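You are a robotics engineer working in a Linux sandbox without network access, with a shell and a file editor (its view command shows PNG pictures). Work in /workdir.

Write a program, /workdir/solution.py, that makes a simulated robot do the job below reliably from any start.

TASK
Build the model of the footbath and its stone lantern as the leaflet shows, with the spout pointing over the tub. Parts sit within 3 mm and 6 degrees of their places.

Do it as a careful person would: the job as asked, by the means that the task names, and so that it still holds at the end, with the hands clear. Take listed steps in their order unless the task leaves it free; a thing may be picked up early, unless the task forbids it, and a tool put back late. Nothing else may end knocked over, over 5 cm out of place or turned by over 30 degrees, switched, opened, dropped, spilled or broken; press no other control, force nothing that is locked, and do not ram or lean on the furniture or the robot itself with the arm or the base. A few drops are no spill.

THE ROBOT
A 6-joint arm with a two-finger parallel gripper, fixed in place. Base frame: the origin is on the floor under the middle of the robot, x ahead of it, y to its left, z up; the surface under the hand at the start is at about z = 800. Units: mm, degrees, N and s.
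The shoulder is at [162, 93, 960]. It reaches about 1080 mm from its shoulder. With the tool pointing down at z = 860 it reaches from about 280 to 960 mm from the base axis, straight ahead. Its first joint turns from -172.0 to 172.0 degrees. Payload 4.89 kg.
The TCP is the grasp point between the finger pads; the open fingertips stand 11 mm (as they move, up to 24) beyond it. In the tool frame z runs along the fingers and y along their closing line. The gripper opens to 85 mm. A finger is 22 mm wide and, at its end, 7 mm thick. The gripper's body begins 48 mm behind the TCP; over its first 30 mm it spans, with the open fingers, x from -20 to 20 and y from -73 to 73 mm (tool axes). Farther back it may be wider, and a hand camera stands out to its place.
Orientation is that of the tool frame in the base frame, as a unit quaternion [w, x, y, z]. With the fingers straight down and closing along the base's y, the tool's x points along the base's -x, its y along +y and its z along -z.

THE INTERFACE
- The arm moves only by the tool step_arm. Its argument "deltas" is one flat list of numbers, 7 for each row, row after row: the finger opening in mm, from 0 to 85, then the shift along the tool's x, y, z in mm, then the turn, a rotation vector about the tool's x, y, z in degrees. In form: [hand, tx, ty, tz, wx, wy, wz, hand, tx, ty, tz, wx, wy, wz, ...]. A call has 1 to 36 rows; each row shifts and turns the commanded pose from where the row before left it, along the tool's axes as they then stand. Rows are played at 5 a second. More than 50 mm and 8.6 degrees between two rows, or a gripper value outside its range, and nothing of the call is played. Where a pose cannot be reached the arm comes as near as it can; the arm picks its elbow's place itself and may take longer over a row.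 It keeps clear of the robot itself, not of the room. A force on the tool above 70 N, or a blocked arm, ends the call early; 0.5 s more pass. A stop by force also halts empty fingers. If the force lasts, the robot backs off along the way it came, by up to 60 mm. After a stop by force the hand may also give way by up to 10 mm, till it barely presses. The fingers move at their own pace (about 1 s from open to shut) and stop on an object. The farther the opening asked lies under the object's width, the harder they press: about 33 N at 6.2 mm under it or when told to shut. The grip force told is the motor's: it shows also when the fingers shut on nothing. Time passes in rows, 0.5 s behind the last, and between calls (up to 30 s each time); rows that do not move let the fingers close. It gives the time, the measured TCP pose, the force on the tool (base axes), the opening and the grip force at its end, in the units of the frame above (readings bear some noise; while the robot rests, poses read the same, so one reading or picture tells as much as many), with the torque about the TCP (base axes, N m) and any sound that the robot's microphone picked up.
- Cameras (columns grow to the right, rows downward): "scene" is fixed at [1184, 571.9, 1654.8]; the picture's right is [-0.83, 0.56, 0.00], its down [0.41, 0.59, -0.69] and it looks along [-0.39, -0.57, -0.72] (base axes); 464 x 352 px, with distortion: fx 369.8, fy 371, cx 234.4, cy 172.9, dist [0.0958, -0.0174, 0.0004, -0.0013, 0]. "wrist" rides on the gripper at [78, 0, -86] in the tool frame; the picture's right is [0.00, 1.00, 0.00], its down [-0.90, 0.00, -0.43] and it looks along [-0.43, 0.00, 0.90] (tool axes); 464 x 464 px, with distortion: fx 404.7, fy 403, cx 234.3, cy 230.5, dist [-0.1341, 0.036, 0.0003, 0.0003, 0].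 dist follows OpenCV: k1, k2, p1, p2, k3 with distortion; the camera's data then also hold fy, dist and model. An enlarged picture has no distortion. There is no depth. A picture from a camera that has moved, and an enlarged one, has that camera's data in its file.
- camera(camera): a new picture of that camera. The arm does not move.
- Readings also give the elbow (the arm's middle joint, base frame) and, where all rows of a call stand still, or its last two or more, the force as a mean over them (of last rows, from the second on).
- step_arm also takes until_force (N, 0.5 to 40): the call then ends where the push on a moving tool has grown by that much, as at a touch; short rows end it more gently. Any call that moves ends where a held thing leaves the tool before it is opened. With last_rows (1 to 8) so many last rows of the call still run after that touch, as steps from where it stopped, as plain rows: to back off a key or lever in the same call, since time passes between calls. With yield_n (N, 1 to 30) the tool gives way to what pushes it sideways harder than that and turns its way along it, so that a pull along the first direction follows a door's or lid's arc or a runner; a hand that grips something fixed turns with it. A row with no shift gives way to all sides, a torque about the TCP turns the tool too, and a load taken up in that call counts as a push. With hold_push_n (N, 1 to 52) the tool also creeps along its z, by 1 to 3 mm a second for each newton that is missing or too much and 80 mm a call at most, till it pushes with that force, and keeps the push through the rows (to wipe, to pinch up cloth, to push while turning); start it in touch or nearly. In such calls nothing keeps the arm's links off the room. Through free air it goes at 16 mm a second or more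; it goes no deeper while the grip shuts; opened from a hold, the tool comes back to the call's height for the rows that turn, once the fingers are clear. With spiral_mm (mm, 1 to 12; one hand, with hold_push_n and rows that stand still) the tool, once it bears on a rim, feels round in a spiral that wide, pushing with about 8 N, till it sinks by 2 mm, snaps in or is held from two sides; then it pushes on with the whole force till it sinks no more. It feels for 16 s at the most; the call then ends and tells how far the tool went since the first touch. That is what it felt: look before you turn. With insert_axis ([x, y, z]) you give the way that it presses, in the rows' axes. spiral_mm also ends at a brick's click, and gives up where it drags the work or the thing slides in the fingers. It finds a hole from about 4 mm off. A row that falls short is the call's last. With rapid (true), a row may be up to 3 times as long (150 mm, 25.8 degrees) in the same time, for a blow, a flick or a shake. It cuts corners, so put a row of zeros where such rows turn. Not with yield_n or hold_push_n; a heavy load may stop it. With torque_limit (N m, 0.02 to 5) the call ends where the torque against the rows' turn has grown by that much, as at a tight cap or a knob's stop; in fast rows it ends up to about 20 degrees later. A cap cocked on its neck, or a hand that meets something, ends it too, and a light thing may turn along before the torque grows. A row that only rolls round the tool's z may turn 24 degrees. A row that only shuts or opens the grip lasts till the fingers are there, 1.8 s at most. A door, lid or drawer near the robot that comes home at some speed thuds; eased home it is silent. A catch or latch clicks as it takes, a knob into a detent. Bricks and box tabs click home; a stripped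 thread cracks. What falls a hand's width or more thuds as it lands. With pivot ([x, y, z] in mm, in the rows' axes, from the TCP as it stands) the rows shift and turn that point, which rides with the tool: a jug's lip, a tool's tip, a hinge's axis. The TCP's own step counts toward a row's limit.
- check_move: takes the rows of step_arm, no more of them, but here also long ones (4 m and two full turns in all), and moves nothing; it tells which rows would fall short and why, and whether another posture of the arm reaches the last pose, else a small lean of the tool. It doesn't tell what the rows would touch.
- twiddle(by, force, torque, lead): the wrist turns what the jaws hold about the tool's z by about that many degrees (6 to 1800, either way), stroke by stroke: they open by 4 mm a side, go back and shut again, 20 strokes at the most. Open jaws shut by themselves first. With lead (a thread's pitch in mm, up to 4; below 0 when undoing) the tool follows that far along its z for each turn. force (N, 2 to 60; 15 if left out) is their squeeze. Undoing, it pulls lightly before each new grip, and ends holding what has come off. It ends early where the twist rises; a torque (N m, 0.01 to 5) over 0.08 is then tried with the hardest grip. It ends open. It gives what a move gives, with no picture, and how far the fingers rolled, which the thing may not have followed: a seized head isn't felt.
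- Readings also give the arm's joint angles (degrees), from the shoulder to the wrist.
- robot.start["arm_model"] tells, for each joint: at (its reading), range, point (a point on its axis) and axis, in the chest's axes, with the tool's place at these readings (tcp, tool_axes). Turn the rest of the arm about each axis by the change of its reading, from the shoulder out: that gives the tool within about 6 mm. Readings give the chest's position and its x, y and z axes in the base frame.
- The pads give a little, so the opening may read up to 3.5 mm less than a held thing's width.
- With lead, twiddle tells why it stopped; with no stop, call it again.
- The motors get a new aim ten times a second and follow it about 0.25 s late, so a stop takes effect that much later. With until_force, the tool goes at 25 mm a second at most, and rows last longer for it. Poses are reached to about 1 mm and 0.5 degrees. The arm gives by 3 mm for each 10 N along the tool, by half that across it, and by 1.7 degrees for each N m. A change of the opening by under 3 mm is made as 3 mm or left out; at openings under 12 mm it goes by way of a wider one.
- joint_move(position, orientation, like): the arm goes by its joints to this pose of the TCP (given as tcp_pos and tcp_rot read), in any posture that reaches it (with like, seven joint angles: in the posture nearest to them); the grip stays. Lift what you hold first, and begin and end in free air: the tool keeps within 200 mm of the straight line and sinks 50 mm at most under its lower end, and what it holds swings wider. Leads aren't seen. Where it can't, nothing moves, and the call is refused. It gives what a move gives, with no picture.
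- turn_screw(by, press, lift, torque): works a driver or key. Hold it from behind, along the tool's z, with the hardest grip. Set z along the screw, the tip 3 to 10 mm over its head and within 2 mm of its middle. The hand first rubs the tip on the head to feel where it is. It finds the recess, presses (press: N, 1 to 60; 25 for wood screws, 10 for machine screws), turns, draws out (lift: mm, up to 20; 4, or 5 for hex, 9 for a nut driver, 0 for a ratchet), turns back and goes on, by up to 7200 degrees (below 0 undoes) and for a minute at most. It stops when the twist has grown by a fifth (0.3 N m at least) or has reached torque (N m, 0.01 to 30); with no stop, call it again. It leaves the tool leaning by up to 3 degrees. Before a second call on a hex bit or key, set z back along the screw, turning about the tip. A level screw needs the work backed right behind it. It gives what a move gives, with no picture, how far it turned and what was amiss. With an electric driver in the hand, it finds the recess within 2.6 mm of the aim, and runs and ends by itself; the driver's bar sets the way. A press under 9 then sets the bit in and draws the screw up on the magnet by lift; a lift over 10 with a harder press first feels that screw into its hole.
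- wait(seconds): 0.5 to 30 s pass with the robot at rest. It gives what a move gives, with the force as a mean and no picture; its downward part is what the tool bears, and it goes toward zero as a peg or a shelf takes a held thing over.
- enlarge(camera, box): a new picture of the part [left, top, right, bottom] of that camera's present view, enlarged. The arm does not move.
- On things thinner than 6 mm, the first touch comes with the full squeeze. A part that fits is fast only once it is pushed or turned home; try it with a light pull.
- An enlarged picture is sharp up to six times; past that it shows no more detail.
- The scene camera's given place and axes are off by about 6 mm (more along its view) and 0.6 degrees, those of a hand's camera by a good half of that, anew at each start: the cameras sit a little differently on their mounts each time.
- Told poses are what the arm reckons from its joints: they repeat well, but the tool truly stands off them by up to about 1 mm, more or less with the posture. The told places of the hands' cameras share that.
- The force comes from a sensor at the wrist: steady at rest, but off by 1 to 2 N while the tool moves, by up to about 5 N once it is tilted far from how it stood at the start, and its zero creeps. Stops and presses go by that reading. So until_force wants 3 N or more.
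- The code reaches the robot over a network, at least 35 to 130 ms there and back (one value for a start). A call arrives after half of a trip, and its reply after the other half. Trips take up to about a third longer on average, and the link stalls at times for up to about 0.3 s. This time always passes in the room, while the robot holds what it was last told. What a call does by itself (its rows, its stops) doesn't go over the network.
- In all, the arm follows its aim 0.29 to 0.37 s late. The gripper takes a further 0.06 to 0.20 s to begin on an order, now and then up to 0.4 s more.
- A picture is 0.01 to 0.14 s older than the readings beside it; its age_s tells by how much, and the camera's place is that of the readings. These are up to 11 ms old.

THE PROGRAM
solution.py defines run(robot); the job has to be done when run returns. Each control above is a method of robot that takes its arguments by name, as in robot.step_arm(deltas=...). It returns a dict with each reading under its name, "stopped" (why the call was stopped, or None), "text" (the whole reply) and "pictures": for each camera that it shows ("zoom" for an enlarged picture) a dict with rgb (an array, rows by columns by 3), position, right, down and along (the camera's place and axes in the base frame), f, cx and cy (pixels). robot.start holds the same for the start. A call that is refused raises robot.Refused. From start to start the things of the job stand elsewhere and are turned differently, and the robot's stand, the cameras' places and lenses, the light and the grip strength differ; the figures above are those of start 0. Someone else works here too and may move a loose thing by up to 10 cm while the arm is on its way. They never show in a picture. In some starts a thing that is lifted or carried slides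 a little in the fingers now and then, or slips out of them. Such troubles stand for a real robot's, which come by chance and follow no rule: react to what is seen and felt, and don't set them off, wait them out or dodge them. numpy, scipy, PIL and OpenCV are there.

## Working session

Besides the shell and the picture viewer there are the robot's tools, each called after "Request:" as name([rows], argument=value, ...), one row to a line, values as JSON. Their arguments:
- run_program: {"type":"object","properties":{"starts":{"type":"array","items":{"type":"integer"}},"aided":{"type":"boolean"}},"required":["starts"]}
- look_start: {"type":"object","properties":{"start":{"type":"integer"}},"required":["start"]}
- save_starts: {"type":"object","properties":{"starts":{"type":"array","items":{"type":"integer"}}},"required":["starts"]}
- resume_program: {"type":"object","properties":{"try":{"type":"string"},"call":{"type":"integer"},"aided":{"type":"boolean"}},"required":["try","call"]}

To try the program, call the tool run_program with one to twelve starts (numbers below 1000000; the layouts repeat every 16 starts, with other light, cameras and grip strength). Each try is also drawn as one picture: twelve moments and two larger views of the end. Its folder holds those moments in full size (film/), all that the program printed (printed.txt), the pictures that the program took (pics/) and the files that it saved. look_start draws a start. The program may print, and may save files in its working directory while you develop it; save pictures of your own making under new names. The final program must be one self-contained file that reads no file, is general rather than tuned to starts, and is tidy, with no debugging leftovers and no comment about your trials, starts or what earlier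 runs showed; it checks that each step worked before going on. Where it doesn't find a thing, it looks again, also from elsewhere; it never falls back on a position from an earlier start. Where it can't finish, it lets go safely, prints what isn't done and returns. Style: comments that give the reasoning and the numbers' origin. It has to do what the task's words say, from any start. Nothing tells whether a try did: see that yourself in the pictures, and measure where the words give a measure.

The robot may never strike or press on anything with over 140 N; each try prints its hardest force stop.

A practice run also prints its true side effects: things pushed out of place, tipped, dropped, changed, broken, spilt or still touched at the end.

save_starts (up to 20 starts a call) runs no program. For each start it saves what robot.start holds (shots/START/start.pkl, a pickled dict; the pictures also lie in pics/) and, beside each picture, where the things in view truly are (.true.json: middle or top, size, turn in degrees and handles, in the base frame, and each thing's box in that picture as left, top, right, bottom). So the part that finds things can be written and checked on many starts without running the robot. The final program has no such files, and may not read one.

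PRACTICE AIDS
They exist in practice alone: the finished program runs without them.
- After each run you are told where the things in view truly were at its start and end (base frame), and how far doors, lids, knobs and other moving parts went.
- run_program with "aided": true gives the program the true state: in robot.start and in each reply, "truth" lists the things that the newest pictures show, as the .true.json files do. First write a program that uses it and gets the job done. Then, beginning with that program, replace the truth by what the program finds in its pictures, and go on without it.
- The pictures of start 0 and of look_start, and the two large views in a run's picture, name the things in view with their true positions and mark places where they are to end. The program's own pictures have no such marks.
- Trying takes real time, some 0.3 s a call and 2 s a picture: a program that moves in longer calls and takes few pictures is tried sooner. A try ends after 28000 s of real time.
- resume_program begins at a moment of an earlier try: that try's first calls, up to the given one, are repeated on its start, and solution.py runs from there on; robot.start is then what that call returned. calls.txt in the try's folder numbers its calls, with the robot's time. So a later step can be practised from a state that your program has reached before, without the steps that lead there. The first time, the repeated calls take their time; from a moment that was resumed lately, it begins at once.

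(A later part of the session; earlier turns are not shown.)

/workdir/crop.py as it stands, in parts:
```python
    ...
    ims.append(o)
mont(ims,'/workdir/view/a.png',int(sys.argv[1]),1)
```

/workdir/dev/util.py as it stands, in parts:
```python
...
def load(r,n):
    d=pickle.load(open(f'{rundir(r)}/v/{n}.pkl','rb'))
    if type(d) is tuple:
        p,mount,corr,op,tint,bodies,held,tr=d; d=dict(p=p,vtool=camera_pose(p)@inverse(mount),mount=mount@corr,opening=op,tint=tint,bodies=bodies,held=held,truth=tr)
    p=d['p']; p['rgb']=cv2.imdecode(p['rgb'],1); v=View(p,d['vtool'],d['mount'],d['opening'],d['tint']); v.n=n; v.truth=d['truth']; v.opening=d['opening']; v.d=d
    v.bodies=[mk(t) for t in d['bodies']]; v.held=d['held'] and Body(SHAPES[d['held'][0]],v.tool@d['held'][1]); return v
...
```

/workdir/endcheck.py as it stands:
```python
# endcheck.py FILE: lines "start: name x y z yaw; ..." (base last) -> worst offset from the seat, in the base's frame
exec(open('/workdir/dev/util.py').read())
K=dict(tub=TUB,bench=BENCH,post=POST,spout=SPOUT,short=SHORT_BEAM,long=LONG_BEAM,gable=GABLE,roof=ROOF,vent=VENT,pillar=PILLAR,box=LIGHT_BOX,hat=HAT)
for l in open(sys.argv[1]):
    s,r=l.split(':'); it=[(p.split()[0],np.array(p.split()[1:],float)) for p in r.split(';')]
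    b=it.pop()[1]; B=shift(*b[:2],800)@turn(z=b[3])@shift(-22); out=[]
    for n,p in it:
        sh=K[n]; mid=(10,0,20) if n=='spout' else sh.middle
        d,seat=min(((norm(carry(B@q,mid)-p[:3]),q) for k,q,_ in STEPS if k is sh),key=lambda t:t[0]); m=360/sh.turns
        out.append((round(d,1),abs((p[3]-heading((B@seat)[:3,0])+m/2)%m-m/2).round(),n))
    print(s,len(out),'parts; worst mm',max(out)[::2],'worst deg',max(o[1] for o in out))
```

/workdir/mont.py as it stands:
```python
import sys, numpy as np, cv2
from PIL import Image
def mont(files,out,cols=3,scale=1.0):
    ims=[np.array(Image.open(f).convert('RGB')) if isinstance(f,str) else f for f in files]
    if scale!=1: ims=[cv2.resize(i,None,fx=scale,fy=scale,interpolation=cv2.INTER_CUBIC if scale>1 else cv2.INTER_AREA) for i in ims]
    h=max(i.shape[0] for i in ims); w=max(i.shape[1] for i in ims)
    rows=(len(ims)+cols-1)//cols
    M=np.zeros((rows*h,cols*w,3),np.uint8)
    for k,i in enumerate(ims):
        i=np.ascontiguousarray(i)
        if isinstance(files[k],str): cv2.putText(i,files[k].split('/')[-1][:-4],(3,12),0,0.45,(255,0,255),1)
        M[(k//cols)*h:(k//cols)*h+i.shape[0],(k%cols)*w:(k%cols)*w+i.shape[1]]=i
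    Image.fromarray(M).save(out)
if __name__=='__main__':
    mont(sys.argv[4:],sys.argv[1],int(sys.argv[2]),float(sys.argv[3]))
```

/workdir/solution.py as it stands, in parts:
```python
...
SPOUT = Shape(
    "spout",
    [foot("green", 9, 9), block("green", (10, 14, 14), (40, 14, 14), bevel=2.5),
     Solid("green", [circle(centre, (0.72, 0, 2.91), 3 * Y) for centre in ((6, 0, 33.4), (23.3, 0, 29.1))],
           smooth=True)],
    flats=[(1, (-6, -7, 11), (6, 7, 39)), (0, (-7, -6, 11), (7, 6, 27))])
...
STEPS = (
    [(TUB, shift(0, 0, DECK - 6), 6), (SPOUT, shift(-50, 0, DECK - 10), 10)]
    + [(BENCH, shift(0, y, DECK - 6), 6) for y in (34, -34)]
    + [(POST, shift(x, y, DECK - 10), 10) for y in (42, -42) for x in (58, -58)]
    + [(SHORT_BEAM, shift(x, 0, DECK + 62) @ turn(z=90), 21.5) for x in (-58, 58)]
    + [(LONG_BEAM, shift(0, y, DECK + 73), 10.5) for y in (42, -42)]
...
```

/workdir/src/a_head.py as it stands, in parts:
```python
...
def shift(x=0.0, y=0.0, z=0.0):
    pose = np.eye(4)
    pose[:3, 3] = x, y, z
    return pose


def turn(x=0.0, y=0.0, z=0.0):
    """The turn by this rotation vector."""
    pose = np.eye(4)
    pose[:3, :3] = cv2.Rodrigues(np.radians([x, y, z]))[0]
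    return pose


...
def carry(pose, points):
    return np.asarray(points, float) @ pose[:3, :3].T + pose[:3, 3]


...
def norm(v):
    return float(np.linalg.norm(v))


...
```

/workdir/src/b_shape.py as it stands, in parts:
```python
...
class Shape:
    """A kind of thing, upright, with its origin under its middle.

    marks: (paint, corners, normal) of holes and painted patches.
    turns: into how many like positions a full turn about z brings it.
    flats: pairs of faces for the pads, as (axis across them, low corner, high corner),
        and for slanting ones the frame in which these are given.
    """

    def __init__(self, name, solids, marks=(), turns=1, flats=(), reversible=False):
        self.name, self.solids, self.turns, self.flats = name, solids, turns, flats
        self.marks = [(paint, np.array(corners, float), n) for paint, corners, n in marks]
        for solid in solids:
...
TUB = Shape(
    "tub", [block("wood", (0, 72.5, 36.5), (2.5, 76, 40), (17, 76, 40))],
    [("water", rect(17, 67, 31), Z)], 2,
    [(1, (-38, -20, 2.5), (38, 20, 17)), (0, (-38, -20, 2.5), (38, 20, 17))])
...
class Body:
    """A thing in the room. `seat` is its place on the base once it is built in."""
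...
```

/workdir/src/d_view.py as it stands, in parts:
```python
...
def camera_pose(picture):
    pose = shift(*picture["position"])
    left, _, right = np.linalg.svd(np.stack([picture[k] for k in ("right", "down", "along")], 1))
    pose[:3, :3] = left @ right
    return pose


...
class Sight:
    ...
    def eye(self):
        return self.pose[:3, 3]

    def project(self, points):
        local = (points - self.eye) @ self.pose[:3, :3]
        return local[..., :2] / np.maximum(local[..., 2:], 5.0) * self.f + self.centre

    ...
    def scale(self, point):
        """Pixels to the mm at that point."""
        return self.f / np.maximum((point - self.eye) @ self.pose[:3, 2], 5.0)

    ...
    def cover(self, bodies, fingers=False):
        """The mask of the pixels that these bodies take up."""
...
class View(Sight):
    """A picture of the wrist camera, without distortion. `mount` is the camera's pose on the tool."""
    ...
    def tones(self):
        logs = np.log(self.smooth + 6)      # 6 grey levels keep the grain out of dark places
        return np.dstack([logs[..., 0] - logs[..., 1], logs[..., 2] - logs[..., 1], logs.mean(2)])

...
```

```bash
cd /workdir && export OMP_NUM_THREADS=1 OPENBLAS_NUM_THREADS=1 && cat > frames.py <<'EOF'
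# frames.py RUN ENDFILE: the last wide picture of each try that shows the open frame from above
exec(open('/workdir/dev/util.py').read())
ims=[]
for l in open(sys.argv[2]):
    s=l.split(':')[0]; b=np.array(l.split(';')[-1].split()[1:],float); B=shift(*b[:2],800)@turn(z=b[3])@shift(-22); best=None
    for f in sorted(glob.glob(f'/workdir/runs/{sys.argv[1]}_start{s}/pics/*_wrist.png')):
        p=json.load(open(f[:-3]+'json'))
        if norm(np.array(p['position'])-carry(B,(0,0,60)))>300: continue
        p['rgb']=cv2.imread(f)[...,::-1].copy(); v=View(p,camera_pose(p),np.eye(4),85,np.zeros(2))
        m=v.cover([Body(TUB,B@shift(z=12))]); t=v.tones[m]
        if m.sum() and ((t[:,0]<-.45)).mean()>.08: best=v,f
    v,f=best; c=v.project(carry(B,(0,0,70))); r=v.scale(carry(B,(0,0,70)))*100
    im=cv2.resize(cv2.getRectSubPix(v.rgb,(int(2*r),)*2,tuple(map(float,c))),(400,400),interpolation=cv2.INTER_CUBIC)
    im=(255*(im/255)**.7).astype(np.uint8); cv2.putText(im,s+' '+f[-13:-10],(4,24),0,.8,(255,255,0),2); ims.append(im)
mont(ims,'/workdir/view/a.png',4,1)
EOF
python3 frames.py 042 end042.txt
```

```text
(no output)
```

View /workdir/view/a.png

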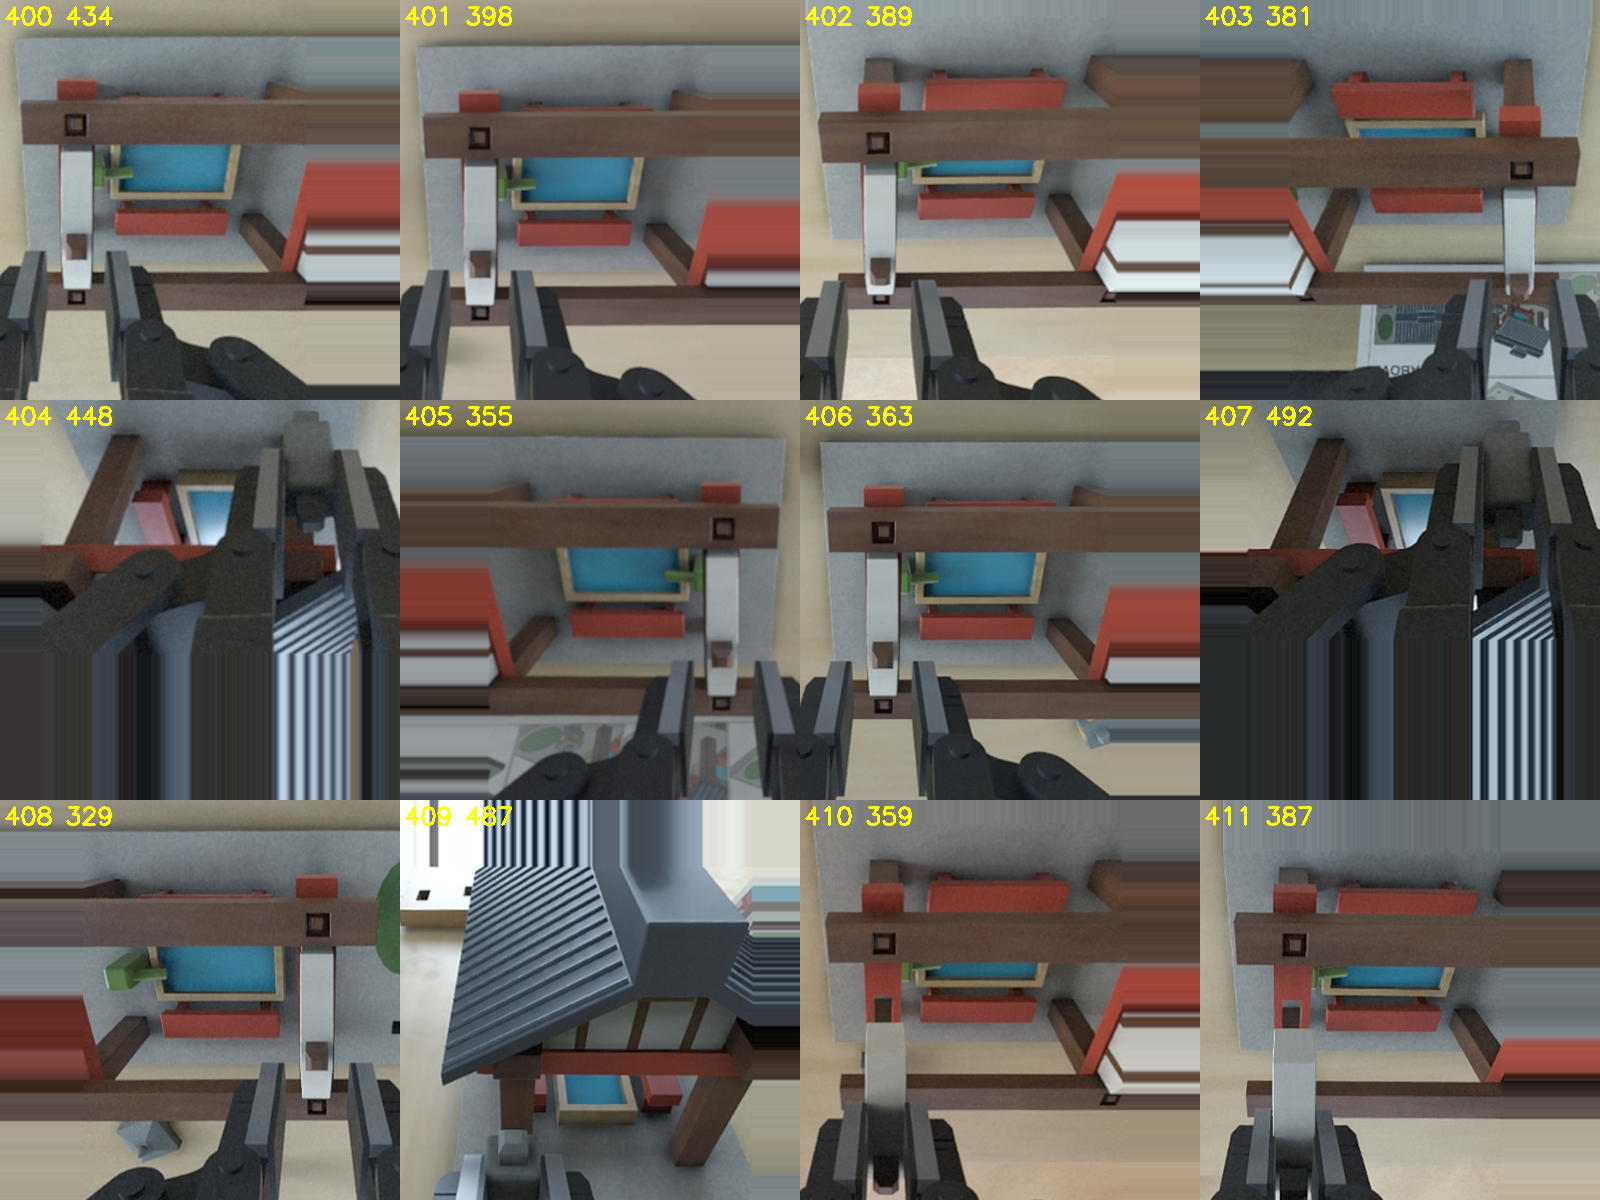

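Request:
run_program(starts=[412,413,414,415], aided=false)

```text
start 412: the program ran to its end; ended at 758 s after 431 calls; force stops 0; side effects: none; picture: runs/043_start412/film.png
truly, at the start (base frame, mm): model tub middle [793.0, -236.0, 808.0], turned 56.0 degrees; model bench middle [871.0, -191.0, 813.0], turned -93.0 degrees; model bench middle [853.0, -71.0, 813.0], turned 19.0 degrees; model post middle [730.0, -479.0, 855.0], turned 87.0 degrees; model post middle [732.0, -429.0, 855.0], turned 87.0 degrees; model post middle [735.0, -380.0, 855.0], turned 87.0 degrees; model post middle [738.0, -330.0, 855.0], turned 87.0 degrees; bamboo spout middle [760.0, -597.0, 820.0], turned -28.0 degrees; short beam middle [844.0, 15.0, 805.0], turned -8.0 degrees; white gable middle [776.0, -457.0, 833.0], turned 87.0 degrees; short beam middle [671.0, 157.0, 805.0], turned 25.0 degrees; white gable middle [782.0, -357.0, 833.0], turned 87.0 degrees; long beam middle [853.0, 296.0, 805.0], turned -86.0 degrees; long beam middle [701.0, 287.0, 805.0], turned 83.0 degrees; long beam middle [789.0, 317.0, 805.0], turned 84.0 degrees; model roof middle [552.0, 334.0, 827.0], turned 116.0 degrees
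truly, at the end (base frame, mm): model tub middle [675.0, -62.0, 820.0], turned 90.0 degrees; model bench middle [710.0, -63.0, 825.0], turned -90.0 degrees; model bench middle [642.0, -63.0, 825.0], turned -90.0 degrees; model post middle [717.0, -120.0, 855.0], turned 90.0 degrees; model post middle [718.0, -4.0, 855.0], turned 90.0 degrees; model post middle [634.0, -4.0, 855.0], turned 90.0 degrees; short beam middle [676.0, -4.0, 885.0], turned 0.0 degrees; white gable middle [676.0, -4.0, 906.0], turned 0.0 degrees; long beam middle [634.0, -62.0, 896.0], turned 90.0 degrees; model roof middle [676.0, -62.0, 920.0], turned 90.0 degrees; steam vent middle [676.0, -63.0, 956.0], turned -90.0 degrees; stone pillar middle [720.0, 50.0, 831.0], turned 90.0 degrees; stone light box middle [720.0, 50.0, 859.0], turned -180.0 degrees; stone hat middle [720.0, 50.0, 879.0], turned 90.0 degrees; model base middle [676.0, -40.0, 809.0], turned 90.0 degrees; leaflet middle [438.0, -32.0, 933.0], turned 93.0 degrees
The footbath and its lantern are built.

start 413: the program ran to its end; ended at 797 s after 446 calls; force stops 0; side effects: none; picture: runs/043_start413/film.png
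truly, at the start (base frame, mm): model tub middle [909.0, 115.0, 808.0], turned 86.0 degrees; model bench middle [897.0, -185.0, 813.0], turned -2.0 degrees; model bench middle [620.0, -41.0, 813.0], turned 106.0 degrees; model post middle [744.0, -435.0, 855.0], turned 92.0 degrees; model post middle [742.0, -385.0, 855.0], turned 92.0 degrees; model post middle [740.0, -335.0, 855.0], turned 92.0 degrees; model post middle [738.0, -285.0, 855.0], turned 92.0 degrees; bamboo spout middle [723.0, -524.0, 820.0], turned 120.0 degrees; short beam middle [816.0, 149.0, 805.0], turned 87.0 degrees; white gable middle [788.0, -408.0, 833.0], turned 92.0 degrees; short beam middle [870.0, -40.0, 805.0], turned -88.0 degrees; white gable middle [784.0, -308.0, 833.0], turned 92.0 degrees; long beam middle [772.0, 379.0, 805.0], turned 90.0 degrees; long beam middle [881.0, 360.0, 805.0], turned 55.0 degrees; long beam middle [805.0, 335.0, 805.0], turned 90.0 degrees; model roof middle [625.0, 343.0, 827.0], turned 100.0 degrees
truly, at the end (base frame, mm): model tub middle [723.0, -64.0, 820.0], turned 90.0 degrees; model bench middle [757.0, -65.0, 825.0], turned 90.0 degrees; model post middle [766.0, -7.0, 855.0], turned 90.0 degrees; model post middle [681.0, -6.0, 855.0], turned 90.0 degrees; short beam middle [723.0, -6.0, 885.0], turned -180.0 degrees; model roof middle [724.0, -65.0, 920.0], turned 90.0 degrees; steam vent middle [725.0, -65.0, 956.0], turned -90.0 degrees; stone pillar middle [767.0, 47.0, 831.0], turned 90.0 degrees; stone light box middle [768.0, 47.0, 859.0], turned -90.0 degrees; stone hat middle [768.0, 46.0, 879.0], turned 90.0 degrees; leaflet middle [488.0, -68.0, 933.0], turned 91.0 degrees; model base middle [723.0, -43.0, 809.0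], turned 90.0 degrees
Trying again, as the tub is no longer where it was.
The footbath and its lantern are built.

start 414: the program ran to its end; ended at 807 s after 458 calls; force stops 0; side effects: none; picture: runs/043_start414/film.png
truly, at the start (base frame, mm): model tub middle [779.0, -80.0, 808.0], turned 51.0 degrees; model bench middle [772.0, -214.0, 813.0], turned 121.0 degrees; model bench middle [599.0, -257.0, 813.0], turned 40.0 degrees; model post middle [732.0, -447.0, 855.0], turned 95.0 degrees; model post middle [727.0, -397.0, 855.0], turned 95.0 degrees; model post middle [722.0, -347.0, 855.0], turned 95.0 degrees; model post middle [718.0, -297.0, 855.0], turned 95.0 degrees; bamboo spout middle [669.0, -230.0, 820.0], turned 103.0 degrees; short beam middle [686.0, 153.0, 805.0], turned -88.0 degrees; white gable middle [774.0, -418.0, 833.0], turned 95.0 degrees; short beam middle [786.0, 127.0, 805.0], turned 89.0 degrees; white gable middle [765.0, -318.0, 833.0], turned 95.0 degrees; long beam middle [795.0, 324.0, 805.0], turned -98.0 degrees; long beam middle [738.0, 341.0, 805.0], turned 91.0 degrees; long beam middle [691.0, 365.0, 805.0], turned 88.0 degrees; model roof middle [562.0, 356.0, 827.0], turned -119.0 degrees
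truly, at the end (base frame, mm): model tub middle [625.0, -62.0, 820.0], turned 90.0 degrees; model bench middle [659.0, -63.0, 825.0], turned 90.0 degrees; model bench middle [591.0, -62.0, 825.0], turned 90.0 degrees; model post middle [667.0, -121.0, 855.0], turned 90.0 degrees; model post middle [667.0, -4.0, 855.0], turned 90.0 degrees; model post middle [583.0, -120.0, 855.0], turned 91.0 degrees; bamboo spout middle [625.0, -102.0, 828.0], turned 91.0 degrees; short beam middle [625.0, -120.0, 885.0], turned -180.0 degrees; white gable middle [626.0, -120.0, 906.0], turned 180.0 degrees; long beam middle [583.0, -62.0, 896.0], turned 90.0 degrees; model roof middle [626.0, -63.0, 920.0], turned -90.0 degrees; steam vent middle [626.0, -63.0, 956.0], turned 91.0 degrees; stone pillar middle [669.0, 49.0, 831.0], turned -90.0 degrees; stone hat middle [669.0, 49.0, 879.0], turned -90.0 degrees; leaflet middle [415.0, -37.0, 933.0], turned 88.0 degrees; model base middle [625.0, -40.0, 809.0], turned 90.0 degrees
Trying again, as the tub is not seen between the fingers.
The footbath and its lantern are built.

start 415: the program ran to its end; ended at 821 s after 450 calls; force stops 0; side effects: none; picture: runs/043_start415/film.png
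truly, at the start (base frame, mm): model tub middle [768.0, -486.0, 808.0], turned -121.0 degrees; model bench middle [366.0, -549.0, 813.0], turned 104.0 degrees; model bench middle [485.0, -391.0, 813.0], turned -138.0 degrees; model post middle [727.0, -365.0, 855.0], turned -134.0 degrees; model post middle [692.0, -400.0, 855.0], turned -134.0 degrees; model post middle [657.0, -436.0, 855.0], turned -134.0 degrees; model post middle [622.0, -472.0, 855.0], turned -134.0 degrees; bamboo spout middle [559.0, -299.0, 820.0], turned 98.0 degrees; short beam middle [404.0, -605.0, 805.0], turned 36.0 degrees; white gable middle [677.0, -351.0, 833.0], turned -134.0 degrees; short beam middle [302.0, -795.0, 805.0], turned -132.0 degrees; white gable middle [607.0, -422.0, 833.0], turned -134.0 degrees; long beam middle [39.0, -852.0, 805.0], turned 24.0 degrees; long beam middle [233.0, -744.0, 805.0], turned -136.0 degrees; long beam middle [200.0, -834.0, 805.0], turned -136.0 degrees; model roof middle [292.0, -998.0, 827.0], turned -2.0 degrees
truly, at the end (base frame, mm): model tub middle [521.0, -645.0, 820.0], turned -135.0 degrees; model bench middle [545.0, -669.0, 825.0], turned 45.0 degrees; model bench middle [496.0, -621.0, 825.0], turned -135.0 degrees; model post middle [532.0, -575.0, 855.0], turned -135.0 degrees; model post middle [450.0, -656.0, 855.0], turned -134.0 degrees; model post middle [510.0, -716.0, 855.0], turned -134.0 degrees; short beam middle [480.0, -686.0, 885.0], turned -45.0 degrees; white gable middle [480.0, -686.0, 906.0], turned 135.0 degrees; long beam middle [551.0, -675.0, 896.0], turned -135.0 degrees; model roof middle [521.0, -645.0, 920.0], turned 45.0 degrees; steam vent middle [521.0, -645.0, 956.0], turned 45.0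 degrees; stone pillar middle [411.0, -693.0, 831.0], turned -45.0 degrees; stone light box middle [411.0, -693.0, 859.0], turned -135.0 degrees; stone hat middle [411.0, -693.0, 879.0], turned -45.0 degrees; model base middle [505.0, -661.0, 809.0], turned -135.0 degrees; leaflet middle [657.0, -840.0, 933.0], turned -132.0 degrees
The footbath and its lantern are built.
```

```bash
cd /workdir && export OMP_NUM_THREADS=1 OPENBLAS_NUM_THREADS=1 && cat > end043.txt <<'EOF'
412: tub 675 -62 820 90; bench 710 -63 825 -90; bench 642 -63 825 -90; post 717 -120 855 90; post 718 -4 855 90; post 634 -4 855 90; short 676 -4 885 0; gable 676 -4 906 0; long 634 -62 896 90; roof 676 -62 920 90; vent 676 -63 956 -90; pillar 720 50 831 90; box 720 50 859 -180; hat 720 50 879 90; base 676 -40 809 90
413: tub 723 -64 820 90; bench 757 -65 825 90; post 766 -7 855 90; post 681 -6 855 90; short 723 -6 885 -180; roof 724 -65 920 90; vent 725 -65 956 -90; pillar 767 47 831 90; box 768 47 859 -90; hat 768 46 879 90; base 723 -43 809 90
414: tub 625 -62 820 90; bench 659 -63 825 90; bench 591 -62 825 90; post 667 -121 855 90; post 667 -4 855 90; post 583 -120 855 91; spout 625 -102 828 91; short 625 -120 885 -180; gable 626 -120 906 180; long 583 -62 896 90; roof 626 -63 920 -90; vent 626 -63 956 91; pillar 669 49 831 -90; hat 669 49 879 -90; base 625 -40 809 90
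415: tub 521 -645 820 -135; bench 545 -669 825 45; bench 496 -621 825 -135; post 532 -575 855 -135; post 450 -656 855 -134; post 510 -716 855 -134; short 480 -686 885 -45; gable 480 -686 906 135; long 551 -675 896 -135; roof 521 -645 920 45; vent 521 -645 956 45; pillar 411 -693 831 -45; box 411 -693 859 -135; hat 411 -693 879 -45; base 505 -661 809 -135
EOF
python3 endcheck.py end043.txt; md5sum solution.py runs/042_start400/solution.py runs/043_start415/solution.py; grep -hvE "^[0-9]+ [0-9.]+ s (step_arm|camera|enlarge)$" runs/04[23]_*/calls.txt | sed -E 's/^[0-9]+ [0-9.]+ s //' | cut -c1-90 | sort | uniq -c | sort -rn | head -8
cat > t43.py <<'EOF'
exec(open('/workdir/dev/util.py').read())
ims=[]
for s in range(412,416):
    im=cv2.imread(f'/workdir/runs/043_start{s}/film.png')[600:,760:1160,::-1].copy(); cv2.putText(im,str(s),(150,385),0,1,(255,255,255),2); ims.append(im)
for l in [l for l in open('end042.txt') if l[:3]=='407']+[l for l in open('end043.txt') if l[:3]!='414']:
    s=l[:3]; b=np.array(l.split(';')[-1].split()[1:],float); B=shift(*b[:2],800)@turn(z=b[3])@shift(-22)
    for f in sorted(glob.glob(f'/workdir/runs/04[23]_start{s}/pics/*_wrist.png')):
        p=json.load(open(f[:-3]+'json'))
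        if norm(np.array(p['position'])-carry(B,(0,0,60)))>300: continue
        p['rgb']=cv2.imread(f)[...,::-1].copy(); v=View(p,camera_pose(p),np.eye(4),85,np.zeros(2))
        m=v.cover([Body(SPOUT,B@STEPS[1][1])]); t=v.tones[m]
        if m.sum() and ((t[:,0]<-.1)&(t[:,1]<-.3)).mean()>.3: best=v,f
    v,f=best; im=cv2.resize((255*(v.rgb/255)**.7).astype(np.uint8),(400,400)); cv2.putText(im,s+' '+f[-13:-10],(4,24),0,.8,(255,255,0),2); ims.append(im)
mont(ims,'/workdir/view/a.png',4,1)
EOF
python3 t43.py
```

```text
412 14 parts; worst mm (1.1, 'vent') worst deg 0.0
413 10 parts; worst mm (2.1, 'vent') worst deg 0.0
414 14 parts; worst mm (1.5, 'vent') worst deg 1.0
415 14 parts; worst mm (1.0, 'pillar') worst deg 1.0
58d0c33c51b5706f442f01c96abf3e4d  solution.py
58d0c33c51b5706f442f01c96abf3e4d  runs/042_start400/solution.py
58d0c33c51b5706f442f01c96abf3e4d  runs/043_start415/solution.py
```

View /workdir/view/a.png

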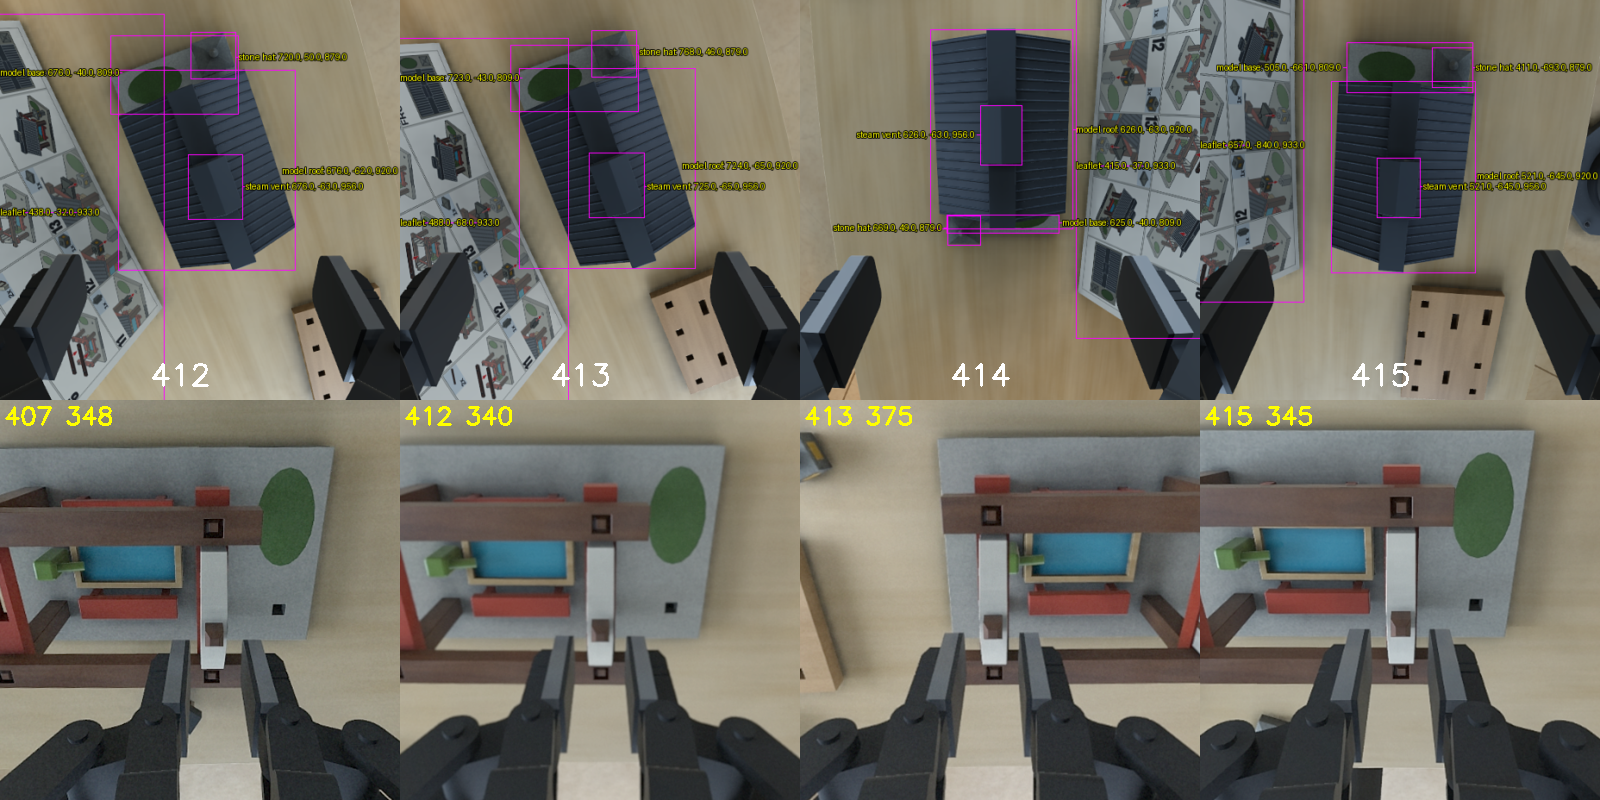

